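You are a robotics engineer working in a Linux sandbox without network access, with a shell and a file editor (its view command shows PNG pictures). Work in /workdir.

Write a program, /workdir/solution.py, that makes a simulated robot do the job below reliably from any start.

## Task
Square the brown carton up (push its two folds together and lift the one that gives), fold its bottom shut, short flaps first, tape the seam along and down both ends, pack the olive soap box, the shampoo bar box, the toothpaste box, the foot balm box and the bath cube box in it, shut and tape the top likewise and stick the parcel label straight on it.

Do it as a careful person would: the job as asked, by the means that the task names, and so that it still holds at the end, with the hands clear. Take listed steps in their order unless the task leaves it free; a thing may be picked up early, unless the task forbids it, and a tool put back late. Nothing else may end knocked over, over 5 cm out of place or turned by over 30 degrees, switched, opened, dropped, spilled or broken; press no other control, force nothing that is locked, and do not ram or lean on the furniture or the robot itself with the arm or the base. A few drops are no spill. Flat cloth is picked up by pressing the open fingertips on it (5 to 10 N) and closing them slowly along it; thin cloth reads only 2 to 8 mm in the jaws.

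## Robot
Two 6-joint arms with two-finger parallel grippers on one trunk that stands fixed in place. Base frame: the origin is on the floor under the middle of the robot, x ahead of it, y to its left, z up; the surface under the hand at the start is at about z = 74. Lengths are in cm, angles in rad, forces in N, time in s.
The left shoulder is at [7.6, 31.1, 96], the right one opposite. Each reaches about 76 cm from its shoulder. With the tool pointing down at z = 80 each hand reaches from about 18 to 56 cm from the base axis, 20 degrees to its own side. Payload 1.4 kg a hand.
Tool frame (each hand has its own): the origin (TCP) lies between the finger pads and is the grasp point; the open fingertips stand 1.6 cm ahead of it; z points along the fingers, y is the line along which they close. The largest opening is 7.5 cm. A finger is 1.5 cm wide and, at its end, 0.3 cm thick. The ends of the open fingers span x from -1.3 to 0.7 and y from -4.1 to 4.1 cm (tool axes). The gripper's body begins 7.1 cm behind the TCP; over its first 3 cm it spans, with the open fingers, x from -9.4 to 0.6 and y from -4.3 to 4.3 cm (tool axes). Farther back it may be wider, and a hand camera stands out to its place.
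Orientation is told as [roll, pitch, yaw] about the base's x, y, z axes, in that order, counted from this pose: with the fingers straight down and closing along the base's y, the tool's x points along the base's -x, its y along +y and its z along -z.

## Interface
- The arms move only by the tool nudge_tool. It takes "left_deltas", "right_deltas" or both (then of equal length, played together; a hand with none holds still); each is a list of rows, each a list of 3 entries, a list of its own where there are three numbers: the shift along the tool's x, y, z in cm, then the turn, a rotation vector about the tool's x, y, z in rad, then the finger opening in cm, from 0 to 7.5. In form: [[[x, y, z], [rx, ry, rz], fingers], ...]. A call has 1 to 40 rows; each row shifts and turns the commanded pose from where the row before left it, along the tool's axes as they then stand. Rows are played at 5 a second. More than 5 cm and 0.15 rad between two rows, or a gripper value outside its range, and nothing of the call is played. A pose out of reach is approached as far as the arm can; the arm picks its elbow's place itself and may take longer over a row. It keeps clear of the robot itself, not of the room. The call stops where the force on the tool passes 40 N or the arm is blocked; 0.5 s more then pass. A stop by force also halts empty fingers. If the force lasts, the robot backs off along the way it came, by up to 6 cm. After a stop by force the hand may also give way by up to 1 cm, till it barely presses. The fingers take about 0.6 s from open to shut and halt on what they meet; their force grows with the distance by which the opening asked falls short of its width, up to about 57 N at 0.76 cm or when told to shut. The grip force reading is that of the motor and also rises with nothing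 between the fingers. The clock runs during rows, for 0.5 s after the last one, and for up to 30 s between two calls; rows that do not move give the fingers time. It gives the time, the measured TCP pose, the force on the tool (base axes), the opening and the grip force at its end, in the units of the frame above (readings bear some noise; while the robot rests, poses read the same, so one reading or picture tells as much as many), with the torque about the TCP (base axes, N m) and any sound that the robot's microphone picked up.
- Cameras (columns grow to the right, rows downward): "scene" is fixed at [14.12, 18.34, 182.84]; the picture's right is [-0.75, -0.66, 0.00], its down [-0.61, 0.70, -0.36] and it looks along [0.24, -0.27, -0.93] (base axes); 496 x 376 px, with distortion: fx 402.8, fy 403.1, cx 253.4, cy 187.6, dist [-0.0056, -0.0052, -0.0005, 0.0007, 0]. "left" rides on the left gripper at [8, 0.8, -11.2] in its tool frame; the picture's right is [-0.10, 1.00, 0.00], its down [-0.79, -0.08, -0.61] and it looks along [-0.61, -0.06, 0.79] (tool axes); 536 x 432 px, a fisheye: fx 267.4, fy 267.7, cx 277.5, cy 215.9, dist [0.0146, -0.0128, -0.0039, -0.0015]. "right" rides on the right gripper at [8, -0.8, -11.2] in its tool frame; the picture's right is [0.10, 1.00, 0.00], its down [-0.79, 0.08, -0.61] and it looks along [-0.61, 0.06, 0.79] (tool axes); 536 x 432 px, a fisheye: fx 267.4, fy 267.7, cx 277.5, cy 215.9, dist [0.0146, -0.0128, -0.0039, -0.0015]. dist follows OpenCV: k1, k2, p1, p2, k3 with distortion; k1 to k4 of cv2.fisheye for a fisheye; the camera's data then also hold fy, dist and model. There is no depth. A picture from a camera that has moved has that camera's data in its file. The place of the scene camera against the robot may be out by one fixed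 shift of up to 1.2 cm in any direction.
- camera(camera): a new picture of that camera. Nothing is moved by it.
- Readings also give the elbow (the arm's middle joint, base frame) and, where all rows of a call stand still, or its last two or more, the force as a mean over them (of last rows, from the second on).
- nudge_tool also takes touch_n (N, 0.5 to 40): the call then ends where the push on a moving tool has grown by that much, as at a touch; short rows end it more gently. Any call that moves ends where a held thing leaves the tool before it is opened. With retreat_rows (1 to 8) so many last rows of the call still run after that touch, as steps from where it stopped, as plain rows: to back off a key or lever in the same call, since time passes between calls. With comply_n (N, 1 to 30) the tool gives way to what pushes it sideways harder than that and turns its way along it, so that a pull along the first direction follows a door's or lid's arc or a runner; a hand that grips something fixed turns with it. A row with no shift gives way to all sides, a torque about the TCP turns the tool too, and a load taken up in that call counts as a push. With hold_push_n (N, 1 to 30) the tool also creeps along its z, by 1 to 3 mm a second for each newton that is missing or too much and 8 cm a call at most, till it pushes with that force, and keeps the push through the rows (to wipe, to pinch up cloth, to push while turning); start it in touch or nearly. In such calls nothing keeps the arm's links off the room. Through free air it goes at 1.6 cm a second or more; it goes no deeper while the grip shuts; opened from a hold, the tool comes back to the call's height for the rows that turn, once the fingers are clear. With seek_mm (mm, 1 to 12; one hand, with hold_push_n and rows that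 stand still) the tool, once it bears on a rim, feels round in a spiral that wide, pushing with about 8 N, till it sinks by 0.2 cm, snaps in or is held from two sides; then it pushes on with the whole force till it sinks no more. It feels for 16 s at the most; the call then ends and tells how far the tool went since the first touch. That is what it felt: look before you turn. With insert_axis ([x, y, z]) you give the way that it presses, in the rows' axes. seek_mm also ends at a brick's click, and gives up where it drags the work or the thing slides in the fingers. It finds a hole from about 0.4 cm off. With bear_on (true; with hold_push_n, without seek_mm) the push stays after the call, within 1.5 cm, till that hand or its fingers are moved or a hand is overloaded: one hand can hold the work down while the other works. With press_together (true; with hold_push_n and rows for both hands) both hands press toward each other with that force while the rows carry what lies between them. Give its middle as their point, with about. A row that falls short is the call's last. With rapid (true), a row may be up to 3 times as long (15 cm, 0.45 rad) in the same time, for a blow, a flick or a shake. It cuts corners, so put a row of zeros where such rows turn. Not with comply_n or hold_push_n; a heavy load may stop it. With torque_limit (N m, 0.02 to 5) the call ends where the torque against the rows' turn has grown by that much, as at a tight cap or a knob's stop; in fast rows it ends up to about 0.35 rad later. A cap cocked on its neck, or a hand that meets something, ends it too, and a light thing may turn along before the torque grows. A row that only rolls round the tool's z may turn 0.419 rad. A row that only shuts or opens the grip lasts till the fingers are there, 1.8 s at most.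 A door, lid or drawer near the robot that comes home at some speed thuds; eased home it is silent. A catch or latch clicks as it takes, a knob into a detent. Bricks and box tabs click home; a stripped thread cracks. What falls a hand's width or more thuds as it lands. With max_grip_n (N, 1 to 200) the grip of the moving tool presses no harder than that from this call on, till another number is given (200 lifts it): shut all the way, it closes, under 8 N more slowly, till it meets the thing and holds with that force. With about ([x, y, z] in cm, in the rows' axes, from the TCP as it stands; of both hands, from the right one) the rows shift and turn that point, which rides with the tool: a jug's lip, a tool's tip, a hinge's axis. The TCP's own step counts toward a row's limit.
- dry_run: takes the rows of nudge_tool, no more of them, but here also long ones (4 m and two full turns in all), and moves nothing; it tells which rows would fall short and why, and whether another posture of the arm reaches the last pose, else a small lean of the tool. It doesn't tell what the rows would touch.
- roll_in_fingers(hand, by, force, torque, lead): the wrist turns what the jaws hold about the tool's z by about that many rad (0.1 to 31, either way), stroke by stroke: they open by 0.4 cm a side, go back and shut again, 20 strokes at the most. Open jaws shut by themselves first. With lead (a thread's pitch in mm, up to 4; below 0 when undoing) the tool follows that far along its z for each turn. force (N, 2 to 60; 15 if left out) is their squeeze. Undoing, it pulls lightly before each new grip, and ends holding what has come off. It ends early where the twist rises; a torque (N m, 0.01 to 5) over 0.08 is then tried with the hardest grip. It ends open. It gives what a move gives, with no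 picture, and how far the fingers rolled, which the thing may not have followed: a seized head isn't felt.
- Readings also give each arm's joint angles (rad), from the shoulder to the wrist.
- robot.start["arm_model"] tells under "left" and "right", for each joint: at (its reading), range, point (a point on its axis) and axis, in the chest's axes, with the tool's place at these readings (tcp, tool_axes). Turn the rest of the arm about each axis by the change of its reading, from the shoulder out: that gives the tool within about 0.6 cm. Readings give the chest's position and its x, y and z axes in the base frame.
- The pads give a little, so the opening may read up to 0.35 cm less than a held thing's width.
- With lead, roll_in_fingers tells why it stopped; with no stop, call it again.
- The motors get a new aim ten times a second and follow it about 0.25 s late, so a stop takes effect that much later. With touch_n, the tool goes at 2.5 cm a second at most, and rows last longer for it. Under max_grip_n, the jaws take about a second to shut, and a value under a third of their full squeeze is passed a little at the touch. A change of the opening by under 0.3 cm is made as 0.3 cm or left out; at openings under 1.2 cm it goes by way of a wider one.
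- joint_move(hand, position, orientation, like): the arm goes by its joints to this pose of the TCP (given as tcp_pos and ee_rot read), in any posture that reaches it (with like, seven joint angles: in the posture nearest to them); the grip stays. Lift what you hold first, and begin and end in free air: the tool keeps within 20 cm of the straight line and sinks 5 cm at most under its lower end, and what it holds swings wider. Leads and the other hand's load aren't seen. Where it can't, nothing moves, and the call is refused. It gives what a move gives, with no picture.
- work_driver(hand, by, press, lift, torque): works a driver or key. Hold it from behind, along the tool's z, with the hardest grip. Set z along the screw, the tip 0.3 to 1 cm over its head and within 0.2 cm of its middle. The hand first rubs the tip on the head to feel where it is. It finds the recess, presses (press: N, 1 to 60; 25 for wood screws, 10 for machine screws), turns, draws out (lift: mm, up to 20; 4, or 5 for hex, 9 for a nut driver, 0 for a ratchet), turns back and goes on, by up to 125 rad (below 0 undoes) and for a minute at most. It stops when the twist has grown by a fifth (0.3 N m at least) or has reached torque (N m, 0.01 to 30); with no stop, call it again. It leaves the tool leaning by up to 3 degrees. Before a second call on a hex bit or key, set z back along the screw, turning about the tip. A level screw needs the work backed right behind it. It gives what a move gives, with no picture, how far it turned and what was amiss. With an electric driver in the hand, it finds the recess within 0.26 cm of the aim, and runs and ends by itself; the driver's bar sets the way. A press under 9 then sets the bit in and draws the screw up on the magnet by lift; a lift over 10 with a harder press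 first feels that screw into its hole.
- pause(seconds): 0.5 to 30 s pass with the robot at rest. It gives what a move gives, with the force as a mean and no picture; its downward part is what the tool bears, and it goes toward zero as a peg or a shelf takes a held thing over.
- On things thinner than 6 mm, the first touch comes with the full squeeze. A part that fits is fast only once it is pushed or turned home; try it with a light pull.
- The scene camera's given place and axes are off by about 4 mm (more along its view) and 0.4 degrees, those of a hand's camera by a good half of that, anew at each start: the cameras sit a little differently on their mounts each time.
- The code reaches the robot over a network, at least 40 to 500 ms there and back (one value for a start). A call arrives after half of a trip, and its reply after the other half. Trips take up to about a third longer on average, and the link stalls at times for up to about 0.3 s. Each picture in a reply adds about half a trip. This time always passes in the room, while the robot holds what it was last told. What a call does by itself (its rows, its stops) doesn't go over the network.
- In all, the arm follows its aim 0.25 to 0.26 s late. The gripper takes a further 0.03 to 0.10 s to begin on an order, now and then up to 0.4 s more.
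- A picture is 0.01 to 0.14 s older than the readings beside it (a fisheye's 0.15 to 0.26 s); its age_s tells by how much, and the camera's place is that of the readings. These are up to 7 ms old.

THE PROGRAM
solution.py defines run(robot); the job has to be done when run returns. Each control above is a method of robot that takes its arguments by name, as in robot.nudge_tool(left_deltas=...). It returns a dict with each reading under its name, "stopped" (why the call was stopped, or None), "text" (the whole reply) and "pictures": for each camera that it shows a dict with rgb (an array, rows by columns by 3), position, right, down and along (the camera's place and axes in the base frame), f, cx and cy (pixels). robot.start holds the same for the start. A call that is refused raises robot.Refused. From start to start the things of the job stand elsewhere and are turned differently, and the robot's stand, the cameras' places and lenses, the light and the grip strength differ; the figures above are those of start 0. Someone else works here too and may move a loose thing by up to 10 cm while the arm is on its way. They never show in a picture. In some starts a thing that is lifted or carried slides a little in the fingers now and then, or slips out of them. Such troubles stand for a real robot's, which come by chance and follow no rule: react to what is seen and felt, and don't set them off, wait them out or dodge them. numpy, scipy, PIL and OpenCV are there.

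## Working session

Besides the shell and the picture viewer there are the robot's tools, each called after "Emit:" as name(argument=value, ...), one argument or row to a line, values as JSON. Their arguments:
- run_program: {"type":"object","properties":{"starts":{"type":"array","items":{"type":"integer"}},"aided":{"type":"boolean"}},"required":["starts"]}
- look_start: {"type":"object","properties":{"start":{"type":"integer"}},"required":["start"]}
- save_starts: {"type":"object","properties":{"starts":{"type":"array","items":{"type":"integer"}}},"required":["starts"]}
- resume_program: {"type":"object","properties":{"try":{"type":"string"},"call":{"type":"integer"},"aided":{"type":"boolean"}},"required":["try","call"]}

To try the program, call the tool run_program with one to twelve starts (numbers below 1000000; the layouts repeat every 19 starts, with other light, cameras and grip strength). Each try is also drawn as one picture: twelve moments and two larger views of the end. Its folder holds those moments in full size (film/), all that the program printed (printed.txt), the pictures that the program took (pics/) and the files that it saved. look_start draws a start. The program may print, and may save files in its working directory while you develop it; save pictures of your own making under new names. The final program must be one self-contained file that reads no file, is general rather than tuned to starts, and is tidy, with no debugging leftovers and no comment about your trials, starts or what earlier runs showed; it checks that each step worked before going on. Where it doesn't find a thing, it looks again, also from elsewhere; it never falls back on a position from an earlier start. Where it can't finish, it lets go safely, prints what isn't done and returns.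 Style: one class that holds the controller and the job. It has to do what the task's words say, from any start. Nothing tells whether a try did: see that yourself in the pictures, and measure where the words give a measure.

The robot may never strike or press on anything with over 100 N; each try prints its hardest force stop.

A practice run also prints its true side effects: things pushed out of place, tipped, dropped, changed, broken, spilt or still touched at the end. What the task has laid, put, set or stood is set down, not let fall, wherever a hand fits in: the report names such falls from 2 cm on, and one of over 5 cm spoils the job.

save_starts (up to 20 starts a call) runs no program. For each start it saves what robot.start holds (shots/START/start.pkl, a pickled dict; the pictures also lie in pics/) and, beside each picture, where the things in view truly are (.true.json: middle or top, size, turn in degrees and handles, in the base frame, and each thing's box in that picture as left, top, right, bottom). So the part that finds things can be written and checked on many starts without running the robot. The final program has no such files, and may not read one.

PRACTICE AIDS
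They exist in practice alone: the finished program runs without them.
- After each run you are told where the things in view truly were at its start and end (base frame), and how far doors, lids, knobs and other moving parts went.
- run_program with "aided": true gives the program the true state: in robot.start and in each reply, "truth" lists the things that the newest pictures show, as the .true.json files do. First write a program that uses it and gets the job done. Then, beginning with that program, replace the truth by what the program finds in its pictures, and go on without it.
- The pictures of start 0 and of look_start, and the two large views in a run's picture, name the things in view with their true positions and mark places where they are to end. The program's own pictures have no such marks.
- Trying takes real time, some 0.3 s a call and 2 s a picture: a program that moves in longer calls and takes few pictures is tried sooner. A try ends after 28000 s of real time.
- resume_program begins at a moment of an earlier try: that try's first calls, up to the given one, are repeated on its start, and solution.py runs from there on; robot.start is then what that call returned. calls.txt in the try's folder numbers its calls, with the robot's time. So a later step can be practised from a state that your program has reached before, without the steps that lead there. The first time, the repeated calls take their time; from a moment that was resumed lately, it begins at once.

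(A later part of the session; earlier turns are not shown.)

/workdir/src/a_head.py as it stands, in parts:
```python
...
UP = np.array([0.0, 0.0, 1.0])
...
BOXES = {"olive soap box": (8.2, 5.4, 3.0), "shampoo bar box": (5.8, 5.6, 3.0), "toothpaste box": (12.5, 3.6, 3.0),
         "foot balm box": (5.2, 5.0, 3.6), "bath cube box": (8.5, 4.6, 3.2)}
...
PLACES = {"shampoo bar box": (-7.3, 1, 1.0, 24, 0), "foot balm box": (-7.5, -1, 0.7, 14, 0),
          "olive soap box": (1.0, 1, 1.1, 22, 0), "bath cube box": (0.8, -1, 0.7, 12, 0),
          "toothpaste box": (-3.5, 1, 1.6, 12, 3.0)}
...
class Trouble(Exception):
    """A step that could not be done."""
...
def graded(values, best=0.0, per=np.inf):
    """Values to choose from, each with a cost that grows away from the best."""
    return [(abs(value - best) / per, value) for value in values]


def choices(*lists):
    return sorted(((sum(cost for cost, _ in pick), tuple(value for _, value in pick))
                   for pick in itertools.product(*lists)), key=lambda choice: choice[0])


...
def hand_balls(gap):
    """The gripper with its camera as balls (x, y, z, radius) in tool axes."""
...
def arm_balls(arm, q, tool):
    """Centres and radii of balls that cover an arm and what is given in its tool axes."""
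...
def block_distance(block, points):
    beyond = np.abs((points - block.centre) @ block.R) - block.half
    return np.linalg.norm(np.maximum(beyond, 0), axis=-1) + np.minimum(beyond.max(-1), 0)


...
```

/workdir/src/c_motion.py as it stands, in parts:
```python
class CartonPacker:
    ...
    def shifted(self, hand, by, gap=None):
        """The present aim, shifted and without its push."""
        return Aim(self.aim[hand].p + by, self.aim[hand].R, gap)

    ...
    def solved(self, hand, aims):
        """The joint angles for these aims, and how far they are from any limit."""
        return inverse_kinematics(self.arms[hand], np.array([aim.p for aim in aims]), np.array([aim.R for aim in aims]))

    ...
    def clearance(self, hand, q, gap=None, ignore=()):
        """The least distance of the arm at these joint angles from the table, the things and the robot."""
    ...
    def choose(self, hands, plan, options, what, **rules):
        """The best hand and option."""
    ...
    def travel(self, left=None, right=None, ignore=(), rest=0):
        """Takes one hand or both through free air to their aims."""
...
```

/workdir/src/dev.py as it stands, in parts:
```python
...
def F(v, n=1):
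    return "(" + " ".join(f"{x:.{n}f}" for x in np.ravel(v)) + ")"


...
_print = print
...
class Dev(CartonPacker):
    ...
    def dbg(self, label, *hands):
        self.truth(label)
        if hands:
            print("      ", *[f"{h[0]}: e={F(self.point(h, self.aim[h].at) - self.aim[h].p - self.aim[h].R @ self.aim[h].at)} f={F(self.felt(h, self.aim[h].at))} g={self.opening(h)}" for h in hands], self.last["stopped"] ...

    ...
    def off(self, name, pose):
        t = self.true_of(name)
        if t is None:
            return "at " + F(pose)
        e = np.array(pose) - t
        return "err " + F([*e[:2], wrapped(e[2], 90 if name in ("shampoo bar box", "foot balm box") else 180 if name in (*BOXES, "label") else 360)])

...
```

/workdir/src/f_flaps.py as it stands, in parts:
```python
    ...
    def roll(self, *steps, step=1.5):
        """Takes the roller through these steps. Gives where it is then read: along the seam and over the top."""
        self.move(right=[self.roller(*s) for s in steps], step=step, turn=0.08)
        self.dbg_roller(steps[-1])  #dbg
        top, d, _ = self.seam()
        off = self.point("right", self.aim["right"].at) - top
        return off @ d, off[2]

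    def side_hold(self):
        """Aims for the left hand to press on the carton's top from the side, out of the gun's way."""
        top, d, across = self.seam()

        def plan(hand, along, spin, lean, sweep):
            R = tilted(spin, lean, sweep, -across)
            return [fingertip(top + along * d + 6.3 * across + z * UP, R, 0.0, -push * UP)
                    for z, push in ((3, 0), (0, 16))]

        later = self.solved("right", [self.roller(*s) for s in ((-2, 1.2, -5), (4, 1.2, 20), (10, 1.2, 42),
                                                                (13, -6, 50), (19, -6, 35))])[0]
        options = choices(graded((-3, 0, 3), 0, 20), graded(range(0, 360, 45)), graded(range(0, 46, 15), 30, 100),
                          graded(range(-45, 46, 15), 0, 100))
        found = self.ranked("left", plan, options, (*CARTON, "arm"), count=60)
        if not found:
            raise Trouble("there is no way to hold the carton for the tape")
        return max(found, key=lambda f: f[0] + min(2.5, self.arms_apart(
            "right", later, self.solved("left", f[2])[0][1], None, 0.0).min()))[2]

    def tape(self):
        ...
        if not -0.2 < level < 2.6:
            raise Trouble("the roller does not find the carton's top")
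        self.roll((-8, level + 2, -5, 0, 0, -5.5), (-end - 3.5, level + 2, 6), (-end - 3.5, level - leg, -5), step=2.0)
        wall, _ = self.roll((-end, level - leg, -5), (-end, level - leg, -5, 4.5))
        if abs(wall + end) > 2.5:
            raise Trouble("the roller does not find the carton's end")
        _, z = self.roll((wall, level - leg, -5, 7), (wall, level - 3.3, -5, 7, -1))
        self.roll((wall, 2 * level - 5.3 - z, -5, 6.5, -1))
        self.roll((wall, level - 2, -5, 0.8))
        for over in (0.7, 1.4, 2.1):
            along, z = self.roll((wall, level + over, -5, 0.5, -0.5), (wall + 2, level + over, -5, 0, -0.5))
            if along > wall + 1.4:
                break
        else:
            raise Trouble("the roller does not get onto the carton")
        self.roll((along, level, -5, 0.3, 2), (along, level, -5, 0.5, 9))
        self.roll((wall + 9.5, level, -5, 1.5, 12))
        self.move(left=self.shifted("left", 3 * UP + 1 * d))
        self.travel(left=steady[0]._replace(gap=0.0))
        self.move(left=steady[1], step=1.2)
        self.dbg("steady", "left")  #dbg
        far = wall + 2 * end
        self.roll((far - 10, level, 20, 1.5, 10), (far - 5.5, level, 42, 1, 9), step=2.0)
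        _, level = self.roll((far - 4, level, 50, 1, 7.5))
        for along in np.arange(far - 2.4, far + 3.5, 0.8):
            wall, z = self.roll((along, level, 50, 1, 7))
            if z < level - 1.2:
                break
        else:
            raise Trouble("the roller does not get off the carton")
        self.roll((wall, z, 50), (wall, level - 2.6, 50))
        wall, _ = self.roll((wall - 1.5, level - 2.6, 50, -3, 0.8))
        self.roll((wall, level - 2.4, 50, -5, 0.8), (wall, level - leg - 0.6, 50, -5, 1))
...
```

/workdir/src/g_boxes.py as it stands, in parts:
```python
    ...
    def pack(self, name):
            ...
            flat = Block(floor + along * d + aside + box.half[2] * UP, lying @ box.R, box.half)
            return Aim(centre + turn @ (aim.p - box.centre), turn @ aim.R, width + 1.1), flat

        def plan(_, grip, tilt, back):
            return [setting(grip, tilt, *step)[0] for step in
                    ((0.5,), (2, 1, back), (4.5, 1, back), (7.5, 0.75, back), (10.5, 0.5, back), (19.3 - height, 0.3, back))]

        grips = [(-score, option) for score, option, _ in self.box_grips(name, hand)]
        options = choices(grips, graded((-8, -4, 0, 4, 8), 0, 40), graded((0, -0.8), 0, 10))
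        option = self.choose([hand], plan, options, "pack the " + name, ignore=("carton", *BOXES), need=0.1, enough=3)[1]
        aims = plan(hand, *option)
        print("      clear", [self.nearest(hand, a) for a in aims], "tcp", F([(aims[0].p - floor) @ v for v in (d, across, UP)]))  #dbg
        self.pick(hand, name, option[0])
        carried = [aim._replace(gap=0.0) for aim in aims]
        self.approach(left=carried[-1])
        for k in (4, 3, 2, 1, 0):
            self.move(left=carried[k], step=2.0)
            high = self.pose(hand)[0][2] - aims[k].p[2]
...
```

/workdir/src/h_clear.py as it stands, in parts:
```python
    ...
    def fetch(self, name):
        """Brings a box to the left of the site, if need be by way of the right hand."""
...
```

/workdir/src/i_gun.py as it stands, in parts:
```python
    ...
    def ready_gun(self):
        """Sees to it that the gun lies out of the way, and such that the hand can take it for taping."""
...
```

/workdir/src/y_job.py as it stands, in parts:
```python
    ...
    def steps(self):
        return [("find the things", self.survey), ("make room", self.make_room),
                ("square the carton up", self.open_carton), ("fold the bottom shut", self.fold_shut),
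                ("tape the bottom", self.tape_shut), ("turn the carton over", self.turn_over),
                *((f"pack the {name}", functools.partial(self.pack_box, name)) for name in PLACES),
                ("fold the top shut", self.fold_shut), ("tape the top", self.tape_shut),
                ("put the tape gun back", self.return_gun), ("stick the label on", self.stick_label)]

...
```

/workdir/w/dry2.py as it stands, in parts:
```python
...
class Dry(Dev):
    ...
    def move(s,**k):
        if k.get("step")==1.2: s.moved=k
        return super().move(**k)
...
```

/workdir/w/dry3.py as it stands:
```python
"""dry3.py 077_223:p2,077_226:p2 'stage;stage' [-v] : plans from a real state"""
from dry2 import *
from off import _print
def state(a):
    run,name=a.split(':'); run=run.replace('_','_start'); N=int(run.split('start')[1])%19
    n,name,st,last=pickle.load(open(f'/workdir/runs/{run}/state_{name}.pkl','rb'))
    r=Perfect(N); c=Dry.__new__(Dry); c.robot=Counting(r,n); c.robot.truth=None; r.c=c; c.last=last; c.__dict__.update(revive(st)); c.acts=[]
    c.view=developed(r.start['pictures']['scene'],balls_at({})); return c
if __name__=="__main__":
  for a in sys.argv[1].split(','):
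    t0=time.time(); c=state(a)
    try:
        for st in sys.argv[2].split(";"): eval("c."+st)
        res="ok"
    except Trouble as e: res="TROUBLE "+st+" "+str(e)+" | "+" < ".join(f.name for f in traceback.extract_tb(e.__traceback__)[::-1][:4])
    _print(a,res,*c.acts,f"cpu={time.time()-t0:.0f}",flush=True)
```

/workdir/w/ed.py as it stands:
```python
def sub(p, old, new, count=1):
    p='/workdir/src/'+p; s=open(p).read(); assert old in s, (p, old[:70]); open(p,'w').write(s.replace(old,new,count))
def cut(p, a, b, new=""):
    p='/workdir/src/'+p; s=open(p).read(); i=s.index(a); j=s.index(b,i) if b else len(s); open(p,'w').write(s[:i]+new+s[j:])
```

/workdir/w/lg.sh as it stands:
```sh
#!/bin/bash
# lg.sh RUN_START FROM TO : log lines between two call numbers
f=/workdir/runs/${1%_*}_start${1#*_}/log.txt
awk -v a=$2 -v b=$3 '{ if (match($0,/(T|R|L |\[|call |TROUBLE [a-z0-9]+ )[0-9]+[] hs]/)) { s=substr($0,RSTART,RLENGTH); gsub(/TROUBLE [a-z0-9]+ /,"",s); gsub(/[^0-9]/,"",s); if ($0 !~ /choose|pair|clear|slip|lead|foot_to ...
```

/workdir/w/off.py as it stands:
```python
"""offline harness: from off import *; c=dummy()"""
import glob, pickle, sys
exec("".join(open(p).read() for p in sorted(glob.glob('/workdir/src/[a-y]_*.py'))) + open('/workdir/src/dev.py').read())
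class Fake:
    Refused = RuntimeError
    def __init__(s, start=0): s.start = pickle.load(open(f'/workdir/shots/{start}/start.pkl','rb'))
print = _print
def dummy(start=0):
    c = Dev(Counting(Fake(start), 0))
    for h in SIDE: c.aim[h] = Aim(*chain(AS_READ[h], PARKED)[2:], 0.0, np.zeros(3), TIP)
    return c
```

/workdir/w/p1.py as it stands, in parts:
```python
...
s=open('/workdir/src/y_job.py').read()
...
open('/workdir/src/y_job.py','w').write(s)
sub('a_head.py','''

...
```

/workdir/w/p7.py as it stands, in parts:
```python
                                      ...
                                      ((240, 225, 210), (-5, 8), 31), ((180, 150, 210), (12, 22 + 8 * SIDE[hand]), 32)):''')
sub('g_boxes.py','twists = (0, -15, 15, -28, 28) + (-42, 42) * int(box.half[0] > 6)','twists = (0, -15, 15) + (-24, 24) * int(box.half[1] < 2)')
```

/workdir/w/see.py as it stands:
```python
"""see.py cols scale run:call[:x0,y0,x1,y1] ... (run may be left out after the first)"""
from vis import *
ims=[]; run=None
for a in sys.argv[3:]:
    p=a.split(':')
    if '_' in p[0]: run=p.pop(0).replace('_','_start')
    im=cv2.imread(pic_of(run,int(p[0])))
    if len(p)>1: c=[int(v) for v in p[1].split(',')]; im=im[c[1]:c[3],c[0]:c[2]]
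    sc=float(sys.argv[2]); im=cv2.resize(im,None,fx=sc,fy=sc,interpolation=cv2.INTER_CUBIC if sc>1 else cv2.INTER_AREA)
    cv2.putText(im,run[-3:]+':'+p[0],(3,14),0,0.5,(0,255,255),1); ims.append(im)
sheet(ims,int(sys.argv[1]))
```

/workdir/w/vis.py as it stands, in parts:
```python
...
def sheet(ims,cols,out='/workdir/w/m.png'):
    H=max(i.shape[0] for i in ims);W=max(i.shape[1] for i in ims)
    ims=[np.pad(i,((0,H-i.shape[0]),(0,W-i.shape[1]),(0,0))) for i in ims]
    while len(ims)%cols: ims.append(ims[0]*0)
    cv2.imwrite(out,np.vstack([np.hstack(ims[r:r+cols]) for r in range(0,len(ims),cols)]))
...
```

View /workdir/w/m.png

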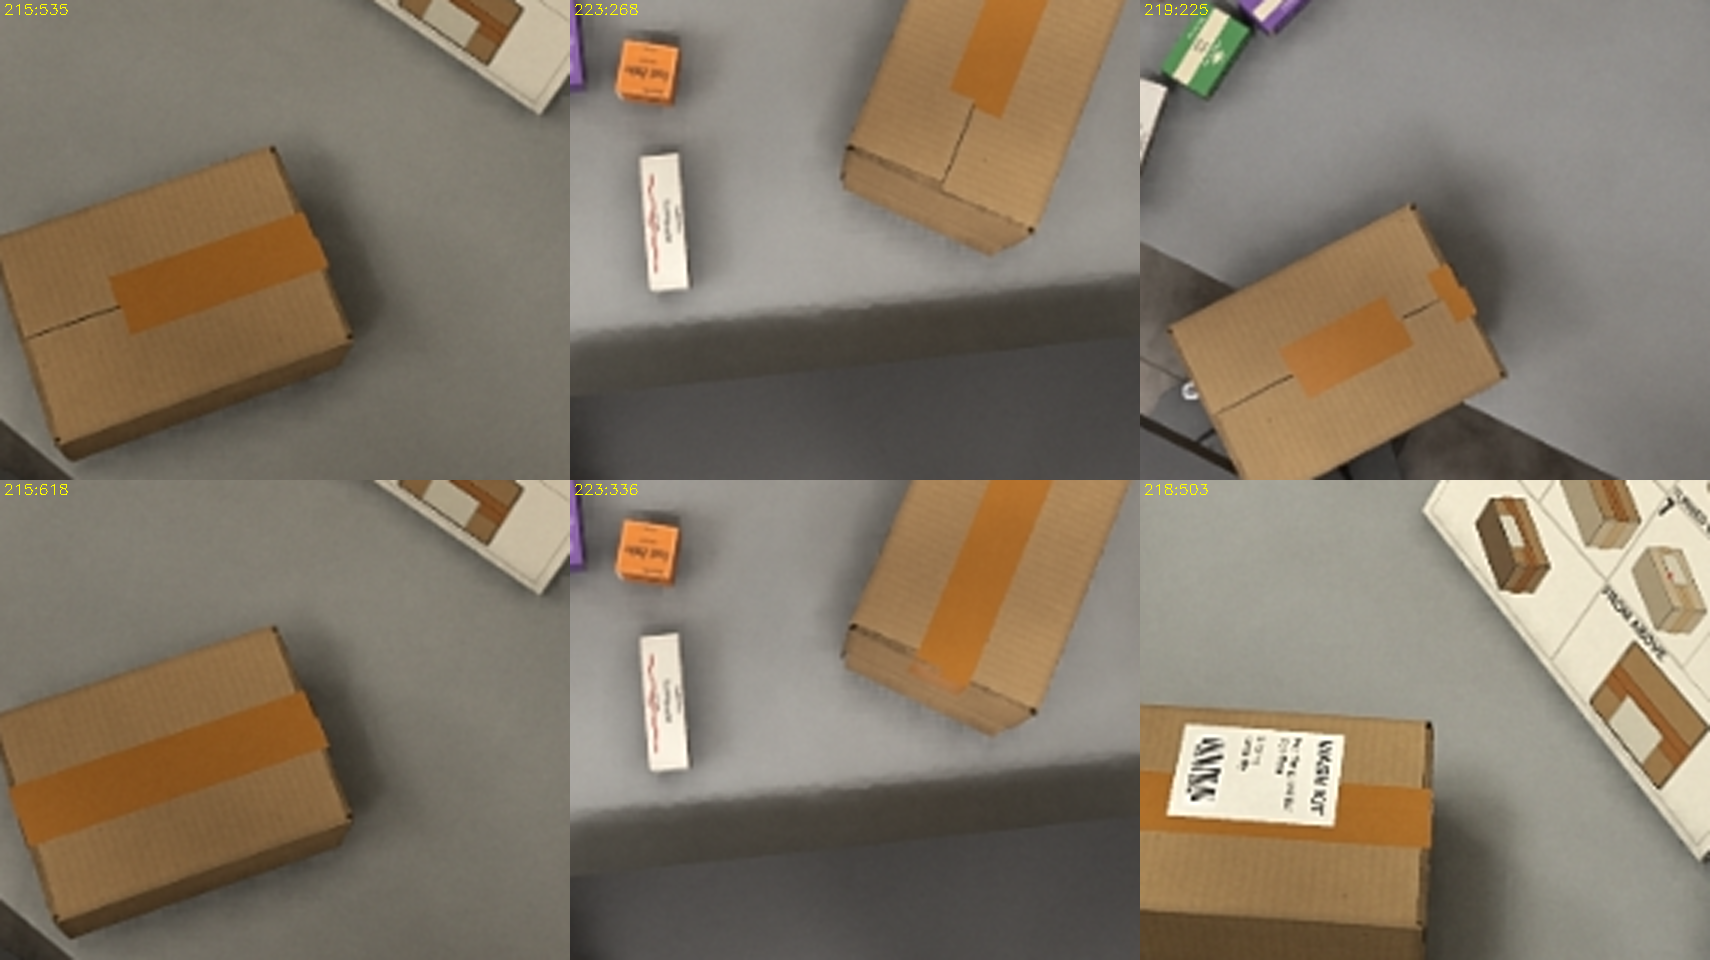

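```bash
cd /workdir; echo 215; grep -n "R5[0-2][0-9] " runs/077_start215/log.txt | sed -n 8,18p | cut -c1-150; echo 219; grep -n "R2[01][0-9] \|TROUBLE\|tape (\|near\|STOP" runs/077_start219/log.txt | tail -32 | cut -c1-190; echo 209; grep -n "R[0-9]* " runs/077_start209/log.txt | sed -n 10,22p | cut -c1-150
```

```text
215
458:  R507 (-10.9 2.2 -5.0 0.0 -0.5) -> (-11.2 0.3 2.6) f (0.0 -0.0 -0.2)   
459:  R508 (-11.2 1.5 -5.0 0.5 9.0) -> (-10.9 -0.3 1.4) f (0.5 0.4 -9.2)    heard: rip
460:  R509 (-3.4 1.5 -5.0 1.5 12.0) -> (-3.1 -0.4 1.4) f (1.5 0.6 -12.4)    heard: rip
463:  R513 (7.7 1.5 42.0 1.0 9.0) -> (8.3 0.2 1.5) f (-0.3 1.0 -9.8)    heard: rip
464:  R514 (9.2 1.5 50.0 1.0 7.5) -> (9.8 0.2 1.5) f (-0.8 1.3 -8.7)   
465:  R515 (10.8 1.5 50.0 1.0 7.0) -> (11.2 0.3 1.5) f (0.6 -0.2 -7.2)   
466:  R516 (11.6 1.5 50.0 1.0 7.0) -> (13.7 0.1 -0.3) f (-1.5 1.4 -5.7)    heard: snap
467:  R517 (13.7 -1.1 50.0) -> (13.9 0.1 -0.8) f (-1.2 1.0 -1.1)   
468:  R518 (12.2 -1.1 50.0 -3.0 0.8) -> (12.9 0.4 -1.3) f (-3.2 -0.7 -0.6)   
470:  R519 (12.9 -6.1 50.0 -5.0 1.0) -> (12.8 0.1 -6.2) f (-3.5 -2.1 0.2)   
472:  R520 (14.4 -5.5 40.0) -> (14.4 0.2 -5.6) f (0.9 -1.5 1.0)   
219
59:   !! near right -1.5 olive soap box in push_round<fetch<clear_site
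63:   !! near right -1.6 olive soap box in fingers<pick<put_aside
152:  R200 (-13.0 -0.4 -5.0 0.8) -> (-12.5 -0.0 -0.2) f (0.4 -0.2 -0.6) [34.3, -13.6, 87.4] -30.0 
153:  R201 (-11.0 2.3 -5.0 0.0 -0.5) -> (-11.3 0.1 2.5) f (-0.1 0.1 0.3) [34.4, -13.6, 87.3] -30.0 
154:  R202 (-11.3 1.6 -5.0 0.5 9.0) -> (-13.1 -2.2 -2.1) f (1.9 -0.3 -1.1) [34.8, -13.9, 87.2] -30.0  heard: rip
155:  R203 (-3.5 1.6 -5.0 1.5 12.0) -> (-11.6 -2.6 -2.3) f (6.8 -0.5 -1.4) [33.8, -13.4, 87.4] -31.0 
158:  R207 (7.6 1.6 42.0 1.0 9.0) -> (6.2 -1.6 1.4) f (1.3 1.2 -9.5) [25.0, -7.9, 87.1] -39.0  heard: snap, rip
159:  R208 (9.1 1.6 50.0 1.0 7.5) -> (9.7 0.2 1.4) f (-0.1 0.8 -7.7) [25.0, -7.9, 87.1] -39.0  heard: rip
160:  R209 (10.7 1.4 50.0 1.0 7.0) -> (10.9 0.2 1.4) f (0.6 0.2 -7.0) [25.0, -7.9, 87.1] -39.0  heard: rip
161:  R210 (11.5 1.4 50.0 1.0 7.0) -> (11.8 0.3 1.4) f (0.8 -0.0 -6.9) [25.0, -7.9, 87.1] -39.0 
162:  R211 (12.3 1.4 50.0 1.0 7.0) -> (12.7 0.3 1.4) f (0.4 0.3 -7.3) [25.0, -7.9, 87.1] -39.0 
163:  R212 (13.1 1.4 50.0 1.0 7.0) -> (13.4 0.3 1.4) f (1.0 -0.6 -6.9) [25.0, -7.9, 87.1] -39.0  heard: rip
164:!! TROUBLE tape1 213 a move fell short: right hand out of reach, approached as far as the arm can: row 1 (row 1: the arm would meet the robot's body; short by 0.3 cm and 0.0 rad) | None 
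175:      tape (5 0 0 9 9 9 9 0 0 0 0) (0.72 0.39 0.56 0.81 0.79 0.76 0.71 0.55 0.37 0.38 0.37)
179:!! TROUBLE tape1 229 a long flap does not go down | None | fold_down < shut_long_flaps < fold_shut < tape_shut
218:!! TROUBLE tape1 269 the long flaps are not flat under the fingers | None | hold_seam < tape < tape_shut < attempt
220:!! TROUBLE tape1 271 a move fell short: left hand out of reach, approached as far as the arm can: row 1 (row 1: the arm can't take that pose from this posture; short by 0.0 cm and 0.07 r
266:!! TROUBLE tape1 321 the roller does not find the carton's top | None | tape < tape_shut < attempt
209
147:  R188 (-3.4 1.4 -5.0 1.5 12.0) -> (-3.2 0.1 1.2) f (1.2 -1.1 -11.2) [35.0, -14.2, 87.1] -33.0  heard: rip
150:  R192 (7.7 1.4 42.0 1.0 9.0) -> (8.5 0.4 1.3) f (-0.3 0.8 -9.5) [35.0, -14.3, 87.1] -33.0  heard: rip, rip, rip
151:  R193 (9.2 1.4 50.0 1.0 7.5) -> (9.7 0.4 1.2) f (0.6 -0.2 -7.4) [35.0, -14.3, 87.1] -33.0 
152:  R194 (10.8 1.2 50.0 1.0 7.0) -> (11.0 0.5 1.2) f (1.7 -1.3 -6.6) [35.0, -14.3, 87.1] -33.0  heard: rip
153:  R195 (11.6 1.2 50.0 1.0 7.0) -> (14.0 0.6 -1.0) f (-0.2 -0.4 -3.8) [35.0, -14.3, 87.1] -33.0 
154:  R196 (14.0 -1.4 50.0) -> (14.2 0.3 -1.2) f (-0.2 -0.3 -0.1) [35.0, -14.3, 87.1] -33.0 
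155:  R197 (12.5 -1.4 50.0 -3.0 0.8) -> (12.7 0.1 -1.5) f (-3.5 0.3 -1.4) [35.1, -14.4, 87.1] -33.0  heard: rip
156:  R198 (12.7 -6.4 50.0 -5.0 1.0) -> (12.2 -0.2 -6.3) f (-4.4 -0.4 -0.8) [35.6, -14.7, 87.1] -31.0  heard: rip
157:  R199 (14.2 -5.8 40.0) -> (14.2 0.3 -5.9) f (1.4 -2.2 1.3) [35.6, -14.7, 87.1] -31.0 
158:  R200 (15.7 -4.9 30.0) -> (15.8 0.4 -5.1) f (1.1 -2.6 2.3) [35.6, -14.7, 87.1] -31.0 
159:  R201 (17.7 -4.3 30.0) -> (17.7 0.6 -4.2) f (1.3 -3.2 2.2) [35.6, -14.7, 87.1] -31.0 
160:  R202 (19.7 -3.7 30.0) -> (19.9 0.4 -3.6) f (0.3 -1.4 0.8) [35.6, -14.7, 87.1] -31.0 
161:  R203 (21.7 -3.1 30.0) -> (21.7 0.4 -3.0) f (0.6 -1.7 1.0) [35.6, -14.7, 87.1] -31.0  heard: snap
```

```bash
cd /workdir; for s in 209 211 214 215 217 218 223 225 226; do grep -h -A1 "R[0-9]* ([-0-9.]* [-0-9.]* 42.0" runs/077_start$s/log.txt | grep -v '^--' | sed 's/\[.*\] -[0-9.]*//' | cut -c1-100 | paste - - | sed "s/^/$s/; s/  */ /g; s/heard://g"; done; w/lg.sh 077_219 196 201 120; grep -h -B3 "R246 " runs/077_start223/log.txt | cut -c1-150;  grep -h -B3 "R513 " runs/077_start215/log.txt | cut -c1-150
```

```text
209 R192 (7.7 1.4 42.0 1.0 9.0) -> (8.5 0.4 1.3) f (-0.3 0.8 -9.5)  rip, rip, rip	 R193 (9.2 1.4 50.0 1.0 7.5) -> (9.7 0.4 1.2) f (0.6 -0.2 -7.4) 
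209 R413 (7.7 1.4 42.0 1.0 9.0) -> (8.2 0.6 1.2) f (1.4 -1.2 -7.7)  rip, rip	 R414 (9.2 1.4 50.0 1.0 7.5) -> (9.6 0.5 1.2) f (1.7 -1.2 -6.6)  rip
211 R175 (7.8 1.5 42.0 1.0 9.0) -> (8.3 0.3 1.4) f (-0.0 0.5 -9.1)  rip, rip, rip	 R176 (9.3 1.5 50.0 1.0 7.5) -> (9.6 0.3 1.4) f (0.5 0.1 -7.1) 
214 R193 (7.6 1.4 42.0 1.0 9.0) -> (8.4 0.4 1.3) f (-0.1 0.6 -9.6)  rip, rip, rip	 R194 (9.1 1.4 50.0 1.0 7.5) -> (9.7 0.3 1.2) f (-0.2 0.6 -8.1)  rip
215 R291 (7.8 1.5 42.0 1.0 9.0) -> (8.6 0.4 1.5) f (-0.4 0.8 -10.1)  rip, rip, rip	 R292 (9.3 1.5 50.0 1.0 7.5) -> (9.8 0.3 1.5) f (0.2 0.2 -7.5) 
215 R513 (7.7 1.5 42.0 1.0 9.0) -> (8.3 0.2 1.5) f (-0.3 1.0 -9.8)  rip	 R514 (9.2 1.5 50.0 1.0 7.5) -> (9.8 0.2 1.5) f (-0.8 1.3 -8.7) 
215 R596 (7.6 1.9 42.0 1.0 9.0) -> (8.9 0.3 1.8) f (-2.0 2.7 -12.1)  rip, rip, rip	 R597 (9.1 1.9 50.0 1.0 7.5) -> (9.9 0.2 1.7) f (-1.0 1.3 -9.1) 
217 R306 (7.7 1.3 42.0 1.0 9.0) -> (8.5 0.3 1.2) f (-0.1 0.4 -9.6)  rip, rip, rip	 R307 (9.2 1.3 50.0 1.0 7.5) -> (9.9 0.3 1.3) f (-0.8 1.2 -8.7)  rip
218 R195 (7.5 1.6 42.0 1.0 9.0) -> (8.4 0.1 1.5) f (-1.3 2.1 -11.1)  rip, rip, rip	 R196 (9.0 1.6 50.0 1.0 7.5) -> (9.6 0.0 1.5) f (-1.2 1.8 -9.1) 
218 R429 (7.5 1.5 42.0 1.0 9.0) -> (8.6 0.3 1.5) f (-1.7 2.4 -11.6)  rip, rip, rip	 R430 (9.0 1.5 50.0 1.0 7.5) -> (9.8 0.2 1.5) f (-1.9 2.5 -9.8) 
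223 R246 (8.0 1.7 42.0 1.0 9.0) -> (8.7 0.2 1.7) f (-0.9 1.5 -10.4)  rip	 R247 (9.5 1.7 50.0 1.0 7.5) -> (10.4 0.1 1.6) f (-2.8 3.5 -9.9) 
223 R315 (7.7 1.6 42.0 1.0 9.0) -> (8.5 0.4 1.6) f (-0.8 1.4 -10.1)  rip, rip, rip	 R316 (9.2 1.6 50.0 1.0 7.5) -> (9.7 0.3 1.5) f (-0.4 1.1 -7.8) 
225 R196 (7.9 1.2 42.0 1.0 9.0) -> (8.4 0.5 1.2) f (0.4 -0.1 -9.1)  rip, rip, rip	 R197 (9.4 1.2 50.0 1.0 7.5) -> (9.8 0.5 1.2) f (0.7 -0.2 -7.2) 
225 R428 (7.8 1.1 42.0 1.0 9.0) -> (8.6 0.8 1.1) f (0.5 -0.3 -8.7)  rip, rip, rip	 R429 (9.3 1.1 50.0 1.0 7.5) -> (9.9 0.7 1.1) f (0.7 -0.4 -6.9)  rip
226 R200 (7.7 1.7 42.0 1.0 9.0) -> (8.7 0.1 1.7) f (-1.7 2.6 -11.4)  rip, rip, rip	 R201 (9.2 1.7 50.0 1.0 7.5) -> (10.1 0.1 1.6) f (-1.6 2.2 -9.2)  rip
  R196 (-16.5 -5.4 -5.0) -> (-16.7 -0.1 -4.9) f (0.1 1.1 -1.4) [35.0, -13.9, 87.1] -30.0 
  R197 (-13.0 -5.4 -5.0 4.5) -> (-13.0 0.1 -5.3) f (4.3 -0.3 -0.1) [35.0, -13.9, 87.1] -30.0 
  R198 (-13.0 -1.7 -5.0 7.0 -1.0) -> (-11.6 -0.0 -1.2) f (6.3 0.1 -0.2) [34.1, -13.3, 87.5] -30.0  heard: rip
  R199 (-13.0 -0.9 -5.0 6.5 -1.0) -> (-11.6 0.1 -0.3) f (5.7 -0.1 -0.3) [34.1, -13.3, 87.5] -30.0 
  R200 (-13.0 -0.4 -5.0 0.8) -> (-12.5 -0.0 -0.2) f (0.4 -0.2 -0.6) [34.3, -13.6, 87.4] -30.0 
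  R201 (-11.0 2.3 -5.0 0.0 -0.5) -> (-11.3 0.1 2.5) f (-0.1 0.1 0.3) [34.4, -13.6, 87.3] -30.0 
  R242 (-3.1 1.7 -5.0 1.5 12.0) -> (-2.5 -0.2 1.6) f (1.1 -0.5 -11.8)    heard: rip
  T245 steady wall=88 bbf=90 fbf=90 lbf=97 rbf=96  ('in', [39.2, -8.2, 91.6], -29.0)
       l: e=(-0.7 0.2 -0.6) f=(0.6 -0.2 -14.8) g=0.0 
  R246 (8.0 1.7 42.0 1.0 9.0) -> (8.7 0.2 1.7) f (-0.9 1.5 -10.4)    heard: rip
  R509 (-3.4 1.5 -5.0 1.5 12.0) -> (-3.1 -0.4 1.4) f (1.5 0.6 -12.4)    heard: rip
  T512 steady wall=89 bbf=90 btf=90 ftf=90 ltf=96 rtf=90  
       l: e=(-0.3 0.8 -0.5) f=(0.4 -2.8 -15.5) g=0.0 
  R513 (7.7 1.5 42.0 1.0 9.0) -> (8.3 0.2 1.5) f (-0.3 1.0 -9.8)    heard: rip
```

```bash
cd /workdir/w; cat > /tmp/p.py <<'EOF'
from ed import *
cut("f_flaps.py", """        self.roll((wall, level - 2, -5, 0.8))
""", """        for along in np.arange(far - 2.4""", """        wall = max(wall, self.roll((wall, level - 2, -5, 0.8))[0] + 0.25)
        for over in (0.7, 1.4, 2.1):
            along, z = self.roll((wall, level + over, -5, 0.5, -0.5), (wall + 1.9 + over / 2, level + over, -5, 0, -0.5))
            if along > wall + 1.6 and self.roll((along, level, -5, 0.5, 2), (along, level, -5, 0.8, 9))[1] > level - 1.2:
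                break
            self.roll((wall - 1, level - 2, -5))
        else:
            raise Trouble("the roller does not get onto the carton")
        self.roll_along([(along, level, -5, 1.2, 11) for along in wall + np.linspace(3.5, 9.5, 5)])
        self.move(left=self.shifted("left", 3 * UP + 1 * d))
        self.travel(left=steady[0]._replace(gap=0.0))
        self.move(left=steady[1], step=1.2)
        self.dbg("steady", "left")  #dbg
        far = wall + 2 * end
        leans, presses = (-1, 4, 10, 17, 25, 33, 42, 50), (11, 11, 11, 10.5, 10, 9.5, 9, 7.5)
        level = self.roll_along([(along, level, lean, 1.2, press)
                                 for along, lean, press in zip(np.linspace(wall + 11, far - 4, 8), leans, presses)])
""")
sub("f_flaps.py", """    def side_hold(self):""", """    def roll_along(self, steps):
        \"\"\"Takes the roller along the top, step by step, and back a little where no tape is heard to come off.
        Gives its height at the end.\"\"\"
        k, silent, spare = 0, 0, 2
        while k < len(steps):
            z = self.roll(steps[k])[1]
            if abs(z - steps[k][1]) > 1.5:
                raise Trouble("the roller does not stay on the carton's top")
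            k, silent = k + 1, 0 if "rip" in self.last["text"] else silent + 1
            if silent == 3 and spare:
                k, silent, spare = max(k - 4, 0), -2, spare - 1
        return z

    def side_hold(self):""")
sub("g_boxes.py", """options = choices(grips, graded((-8, -4, 0, 4, 8), 0, 40), graded((0, -0.8), 0, 10))
        option = self.choose([hand], plan, options, "pack the " + name, ignore=("carton", *BOXES), need=0.1, enough=3)[1]""",
"""options = choices(grips, graded((-8, -4, 0, 4, 8, 12), 0, 40), graded((0, -0.8), 0, 10))
        option = self.choose([hand], plan, options, "pack the " + name, ignore=("carton", *BOXES), need=-0.5, enough=3)[1]""")
sub("a_head.py", '"olive soap box": (1.0, 1, 1.1, 22, 0), "bath cube box": (0.8,', '"olive soap box": (0.7, 1, 1.1, 22, 0), "bath cube box": (0.6,')
EOF
PYTHONPATH=.:$PYTHONPATH python3 /tmp/p.py; cd ..; for s in 209 215 218 225; do grep -A5 "packed wall" runs/077_start$s/log.txt | tail -5 | cut -c1-90; echo; done;  grep -v "calibrate\|find\[" runs/077_start222/log.txt | sed -n 2,30p | cut -c1-200
```

```text
        olive so (1.6 3.5 2.1) yaw 4 tilt 3 [74.4, 77.9]
        shampoo  (-7.4 3.3 2.3) yaw 2 tilt 0 [74.7, 77.8]
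        toothpas (-3.0 3.1 5.3) yaw 0 tilt 0 [77.7, 80.8]
        foot bal (-6.3 -3.8 2.6) yaw 88 tilt 0 [74.8, 78.4]
        bath cub (1.4 -3.4 2.2) yaw -1 tilt 3 [74.4, 78.1]

        olive so (0.6 3.4 2.3) yaw 3 tilt 6 [74.4, 78.3]
        shampoo  (-8.0 3.2 2.5) yaw 2 tilt 3 [74.8, 78.1]
        toothpas (-3.6 3.2 5.6) yaw 1 tilt 0 [78.1, 81.1]
        foot bal (-7.8 -3.7 2.8) yaw -3 tilt 3 [74.8, 78.7]
        bath cub (0.5 -2.9 2.5) yaw -3 tilt 6 [74.4, 78.5]

        olive so (1.5 3.0 2.4) yaw 1 tilt 7 [74.4, 78.5]
        shampoo  (-6.4 3.3 2.6) yaw 90 tilt 4 [74.9, 78.2]
        toothpas (-3.0 3.0 5.7) yaw 0 tilt 0 [78.2, 81.3]
        foot bal (-6.2 -3.7 2.9) yaw 86 tilt 4 [74.9, 78.9]
        bath cub (1.3 -3.3 2.5) yaw 1 tilt 7 [74.4, 78.6]

        olive so (1.9 3.7 2.5) yaw 4 tilt 8 [74.4, 78.5]
        shampoo  (-6.6 4.1 2.6) yaw 1 tilt 4 [74.9, 78.3]
        toothpas (-2.5 3.9 5.8) yaw 0 tilt 0 [78.3, 81.3]
        foot bal (-6.3 -2.9 2.9) yaw 0 tilt 4 [74.9, 78.9]
        bath cub (1.6 -2.7 2.6) yaw -1 tilt 7 [74.4, 78.7]

   offsets (-0.3 -1.6 -0.3 1.1 -0.6 1.2 1.3 0.9 0.3 -0.4 0.3 -0.6) misses (2.6 2.4 2.0 2.5 2.0 2.3 2.4 3.4 4.6 4.5 2.7)
== survey call 49 t=105
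   cpu 28
   choose move the tape gun [(-0.0, 'right', (20, -1))]
  T54 gun wall=2  ([44.2, -6.5, 74.2], -82.0, 0) 
       r: e=(0.1 -0.1 0.1) f=(0.0 0.2 -0.1) g=2.17 
   laid[61] gun (56 -53 27) err (2.3 0.7 0.7)
   choose move the toothpaste box [(-0.10, 'left', ((0, -20, 0, 0), ((46.0, 22.0, 75.5), 0), 180))]
  T65 picked toothpaste box wall=2  ([44.2, -6.5, 74.2], -82.0, 0) 
       l: e=(0.1 0.1 0.1) f=(0.3 -0.1 -0.8) g=3.53 
   laid[70] toothpa (46 22 169) err (1.1 1.0 0.7)
   choose move the bath cube box [(-3.10, 'left', ((0, -55, 3.15, 15), ((49.0, 46.0, 75.5), 0), 180))]
  T74 picked bath cube box wall=2  ([44.2, -6.5, 74.2], -82.0, 0) 
       l: e=(0.1 0.2 0.3) f=(-0.5 0.0 -0.5) g=4.51 
   ** MOVED[76] olive soap box [48.7, 33.0, 75.5] -101.0 -> [36.2, 38.3, 75.5] -70.0 hand 11
   ** MOVED[76] shampoo bar box [38.2, 35.6, 75.5] -175.0 -> [31.1, 35.8, 75.5] -160.0 hand 17
   ## STOP[76] stopped in row 13 (left hand): the arm was blocked (hand on something outside); the commanded pose is now the measured one in travel<put_aside<fetch
!! TROUBLE room 76 an arm met something on its way | stopped in row 13 (left hand): the arm was blocked (hand on something outside); the commanded pose is now the measured one | travel < put_aside < f
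Trouble: an arm met something on its way.
!! TROUBLE room 80 there is no way to move the bath cube box | None | choose < put_aside < withdraw < attempt
Trouble: there is no way to move the bath cube box.
!! TROUBLE room 81 there is no way to move the bath cube box | None | choose < put_aside < withdraw < attempt
Trouble: there is no way to move the bath cube box.
!! TROUBLE room 82 there is no way to move the bath cube box | None | choose < put_aside < withdraw < attempt
Trouble: there is no way to move the bath cube box.
!! TROUBLE room 83 there is no way to move the bath cube box | None | choose < put_aside < withdraw < attempt
Trouble: there is no way to move the bath cube box.
```

```bash
cd /workdir; ls runs/077_start222 runs/077_start222/film; grep "find\[\(49\|7[0-9]\)" runs/077_start222/log.txt | cut -c1-120; sed -n 72,78p runs/077_start222/calls.txt; cd w; python3 see.py 3 1.2 077_222:49 72; cd ..; grep -v "calibrate" runs/077_start227/log.txt | sed -n '/== survey/,$p' | head -40 | cut -c1-180
```

```text
runs/077_start222:
calls.txt
film
film.png
log.txt
looks.pkl
pics
printed.txt
solution.py
state_survey.pkl

runs/077_start222/film:
00_0s.png
01_22s.png
02_36s.png
03_56s.png
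04_69s.png
05_83s.png
06_97s.png
07_106s.png
08_118s.png
09_141s.png
10_160s.png
11_177s.png
   find[49s] feeder 0.61/0.98/(-0.0) (70 -32 -21) err (1.9 0.6 -0.2)
   find[49s] gun 0.70/0.99/(0.0) (56 -53 7) at (55.8 -52.5 6.7)
   find[49s] flat 0.82/1.00/(0.0) (47 -14 -81) err (1.5 0.9 1.0)
   find[49s] olive s 0.56/0.96/(0.0) (50 35 79) err (1.6 1.5 -0.4)
   find[49s] shampoo 0.58/0.96/(0.0) (39 37 93) err (1.2 1.6 -1.6)
   find[49s] toothpa 0.83/1.00/(0.0) (46 18 161) err (1.3 1.4 0.3)
   find[49s] foot ba 0.72/0.97/(-0.0) (68 -16 128) err (1.8 0.9 2.9)
   find[49s] bath cu 0.53/0.97/(-0.0) (68 3 110) err (1.9 1.1 1.8)
   find[72h] bath cu 0.00/0.96/(-0.3) (68 3 108) err (1.5 0.6 -0.2)
72 149.4 s camera
73 151.2 s nudge_tool
74 155.1 s nudge_tool
75 156.6 s nudge_tool
76 160.4 s nudge_tool
77 162.5 s nudge_tool
78 164.2 s nudge_tool
== survey call 49 t=114
   cpu 27
   choose move the toothpaste box [(-1.20, 'left', ((2, 10, -4.0, 0), ((40.0, 25.0, 75.5), 0), 0))]
   find[51h] toothpa 0.00/1.00/(-0.2) (21 18 14) err (-1.2 0.7 -0.2)
  T53 picked toothpaste box wall=2  ([29.0, -17.0, 74.2], -90.0, 0) 
       l: e=(0.1 0.1 -0.0) f=(-0.1 -0.3 -0.3) g=3.55 
   !! near left -1.2 robot in pick<put_aside<fetch
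   laid[58] toothpa (40 25 -8) err (-1.0 1.0 -0.4)
   choose move the olive soap box [(-2.80, 'left', ((2, 20, -2.99, 15), ((49.0, 34.0, 75.5), 60), 180))]
   ** MOVED[59] olive soap box [19.8, 8.0, 75.5] 22.0 -> [16.8, 1.5, 75.5] 21.0 hand 15
   find[60h] olive s 0.00/0.24/(0.3) (18 7 22) err (1.0 6.0 1.2)
   find[60h] olive s 0.32/0.27/(0.6) (17 4 90) err (0.7 2.6 69.1)
!! TROUBLE room 60 the olive soap box is not where it was | None | confirm < pick < put_aside < fetch
Trouble: the olive soap box is not where it was.
   find[64s] flat 0.86/0.97/(-0.0) (28 -25 -90) err (-0.7 0.4 0.2)
   find[65s] gun 0.00/0.98/(-0.0) (31 -58 10) err (-0.9 0.3 0.1)
   find[65s] olive s 0.00/0.05/(-0.0) (19 9 19) err (1.9 7.3 -1.9)
   find[67h] olive s 0.41/0.45/(-0.3) (17 4 95) err (0.1 2.1 73.6)
   find[69h] olive s 0.43/0.63/(0.2) (16 3 19) err (-1.3 1.0 -1.6)
   find[71h] olive s 0.37/0.70/(-0.1) (16 5 110) err (-0.5 3.3 88.6)
   find[71s] shampoo 0.00/0.91/(0.0) (48 12 125) err (-0.7 0.5 0.5)
   find[71s] toothpa 0.00/1.00/(-0.0) (40 24 -8) err (-0.9 0.5 0.0)
   find[71s] foot ba 0.00/0.99/(-0.0) (52 -9 145) err (-0.8 0.4 2.1)
   find[71s] bath cu 0.00/0.89/(-0.0) (37 1 53) err (-0.7 0.5 -0.9)
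   choose move the bath cube box [(-0.11, 'left', ((0, -20, 0, 0), ((49.0, 34.0, 75.5), 0), 180))]
   find[74h] bath cu 0.00/0.99/(-0.3) (37 1 54) err (-0.9 0.5 0.0)
  T76 picked bath cube box wall=2  ([29.0, -17.0, 74.2], -90.0, 0) 
       l: e=(0.2 0.1 0.4) f=(-0.1 -0.2 -1.5) g=4.54 
   laid[81] bath cu (49 34 -175) err (-1.2 0.8 0.3)
   choose move the shampoo bar box [(-1.09, 'left', ((0, -20, 0, 0), ((55.0, 25.0, 75.5), 0), 180))]
   find[83h] shampoo 0.00/0.95/(-0.3) (48 12 124) err (-0.9 0.7 -0.9)
  T85 picked shampoo bar box wall=2  ([29.0, -17.0, 74.2], -90.0, 0) 
       l: e=(0.2 -0.0 0.4) f=(0.3 -0.0 -1.5) g=5.51 
   laid[90] shampoo (55 25 174) err (-1.0 1.0 1.2)
   choose move the foot balm box [(-1.21, 'left', ((0, -40, 0, 0), ((37.0, 37.0, 75.5), 0), 180))]
   find[92h] foot ba 0.00/0.99/(-0.4) (52 -9 144) err (-0.3 0.4 0.7)
  T94 picked foot balm box wall=2   ('in', [24.5, -17.0, 82.3], -90.0)
       l: e=(0.1 0.0 0.3) f=(0.1 -0.1 -0.8) g=4.91 
   laid[99] foot ba (37 37 -167) err (-0.8 1.0 -0.3)
   find[101s] flat 0.86/0.97/(-0.0) (28 -25 -90) at (28.3 -24.6 -89.8)
```

```bash
cd /workdir/w; python3 - <<'EOF'
from vis import *
ims=[cv2.imread(f'/workdir/runs/077_start222/film/{n}.png') for n in ('09_141s','10_160s','11_177s')]
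print(ims[0].shape)
sheet([cv2.resize(i,None,fx=0.9,fy=0.9) for i in ims],3)
EOF
cat > /tmp/t.py <<'EOF'
from dry3 import *
from off import _print
c=state("077_222:survey")
old=Dry.move
def mv(s,**k):
    if k.get("step")==4.9 and s.carrying["left"] and "bath" in s.carrying["left"][0]:
        A=k["left"]; q=s.solved("left",A)[0]
        for a,qq in zip(A,q): _print(F(a.p),F(a.R[:,2],2),F(qq,2),F(s.clearance("left",qq)))
    return old(s,**k)
Dry.move=mv
c.ready_gun(); c.fetch("toothpaste box"); c.fetch("bath cube box"); _print(c.acts)
EOF
PYTHONPATH=.:$PYTHONPATH python3 /tmp/t.py | head -50
```

```text
(400, 640, 3)
(67.8 9.6 83.0) (0.53 -0.62 -0.58) (0.23 1.25 0.69 0.46 1.06 -0.42) (4.6)
(68.2 13.3 83.0) (0.59 -0.55 -0.59) (0.18 1.18 0.84 0.38 1.10 -0.39) (4.2)
(68.1 17.1 83.0) (0.64 -0.49 -0.60) (0.14 1.10 0.98 0.30 1.15 -0.35) (4.2)
(67.5 20.7 83.1) (0.68 -0.42 -0.60) (0.09 1.03 1.12 0.22 1.19 -0.31) (4.6)
(66.4 24.3 83.1) (0.72 -0.34 -0.60) (0.04 0.96 1.27 0.14 1.24 -0.28) (4.2)
(65.0 27.8 83.1) (0.75 -0.26 -0.60) (-0.00 0.88 1.41 0.06 1.28 -0.24) (4.2)
(63.2 31.0 83.1) (0.78 -0.19 -0.60) (-0.05 0.81 1.55 -0.02 1.33 -0.20) (4.2)
(61.0 34.0 83.1) (0.79 -0.11 -0.60) (-0.09 0.74 1.69 -0.10 1.37 -0.17) (4.3)
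(58.5 36.8 83.1) (0.80 -0.03 -0.60) (-0.14 0.67 1.83 -0.17 1.42 -0.13) (4.3)
(55.7 39.3 83.1) (0.80 0.05 -0.59) (-0.18 0.60 1.96 -0.25 1.46 -0.10) (3.6)
(52.7 41.5 83.0) (0.80 0.13 -0.59) (-0.23 0.53 2.10 -0.32 1.50 -0.06) (3.6)
(49.4 43.3 83.0) (0.79 0.21 -0.58) (-0.27 0.46 2.23 -0.40 1.55 -0.03) (3.8)
(46.0 44.9 82.9) (0.77 0.29 -0.57) (-0.32 0.39 2.36 -0.47 1.59 0.00) (4.9)
['gun(56 -53 7)(56 -53 27)', 'l:toot', 'l:bath']
```

View /workdir/w/m.png

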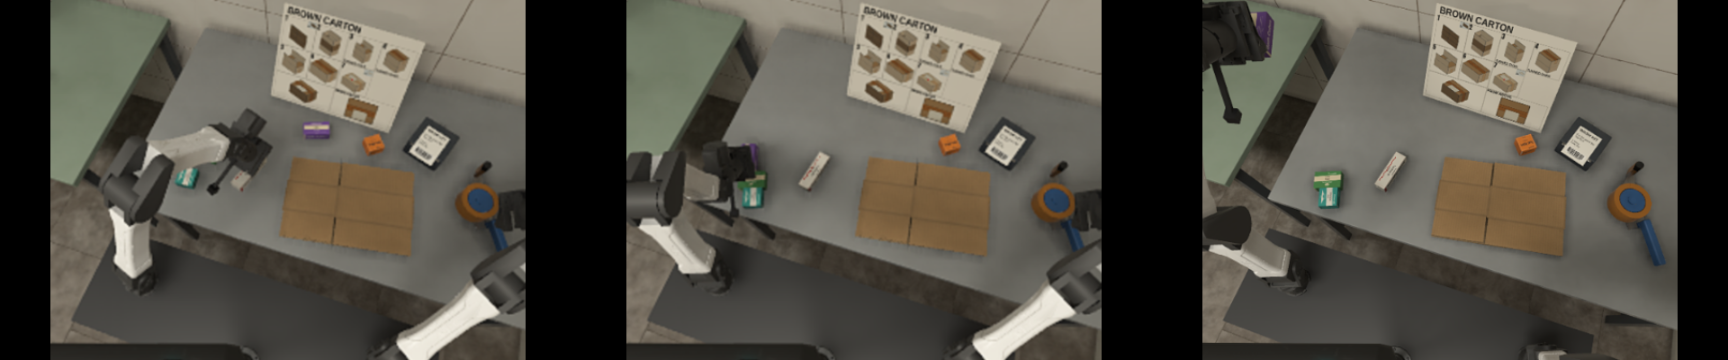

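```bash
cd /workdir/w; cat > /tmp/t.py <<'EOF'
from dry3 import *
from off import _print
c=state("077_227:survey")
old=Dry.move
def mv(s,**k):
    if k.get("step")==4.9 and "l:oliv" in s.acts and not s.carrying["left"]:
        A=k["left"]; q=s.solved("left",A)[0]
        for a,qq in zip(A,q):
            cen,rad=arm_balls(s.arms["left"],qq,hand_balls(7.5))
            _print(F(a.p),F(a.R[:,2],2),F(qq,2),F((block_distance(s.blocks["olive soap box"][0],cen)-rad).min()))
    return old(s,**k)
Dry.move=mv
c.ready_gun(); c.fetch("toothpaste box"); c.fetch("olive soap box"); _print(c.acts)
EOF
PYTHONPATH=.:$PYTHONPATH python3 /tmp/t.py | tail -14; cat ../runs/077_start227/printed.txt | tail -12 | cut -c1-300;  python3 see.py 3 1.1 077_227:49 60 65 67 69 71
```

```text
(41.7 21.6 83.1) (-0.18 -0.01 -0.98) (0.18 0.85 1.25 1.21 1.47 0.16) (20.1)
(39.2 19.0 83.4) (-0.19 -0.04 -0.98) (0.23 0.77 1.39 1.16 1.42 0.31) (17.4)
(36.4 16.7 83.8) (-0.20 -0.08 -0.98) (0.27 0.68 1.53 1.10 1.38 0.46) (14.7)
(33.4 14.7 84.0) (-0.21 -0.11 -0.97) (0.32 0.60 1.68 1.04 1.34 0.61) (12.0)
(30.2 13.0 84.2) (-0.23 -0.14 -0.96) (0.37 0.51 1.82 0.98 1.29 0.76) (9.1)
(26.8 11.8 84.3) (-0.25 -0.17 -0.95) (0.42 0.42 1.97 0.92 1.25 0.92) (6.7)
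(23.2 10.9 84.4) (-0.28 -0.20 -0.94) (0.47 0.33 2.12 0.86 1.20 1.07) (5.9)
['l:toot', '[l -0.9 robot in move]', 'l:oliv', '[l 0.4 robot in move]', '[l 0.1 robot in move]']
trouble room 60 the olive soap box is not where it was
trouble room 108 there is no way to reach the olive soap box
trouble room 114 there is no way to reach the olive soap box
trouble room 117 there is no way to reach the olive soap box
trouble room 120 there is no way to reach the olive soap box
gave up room
```

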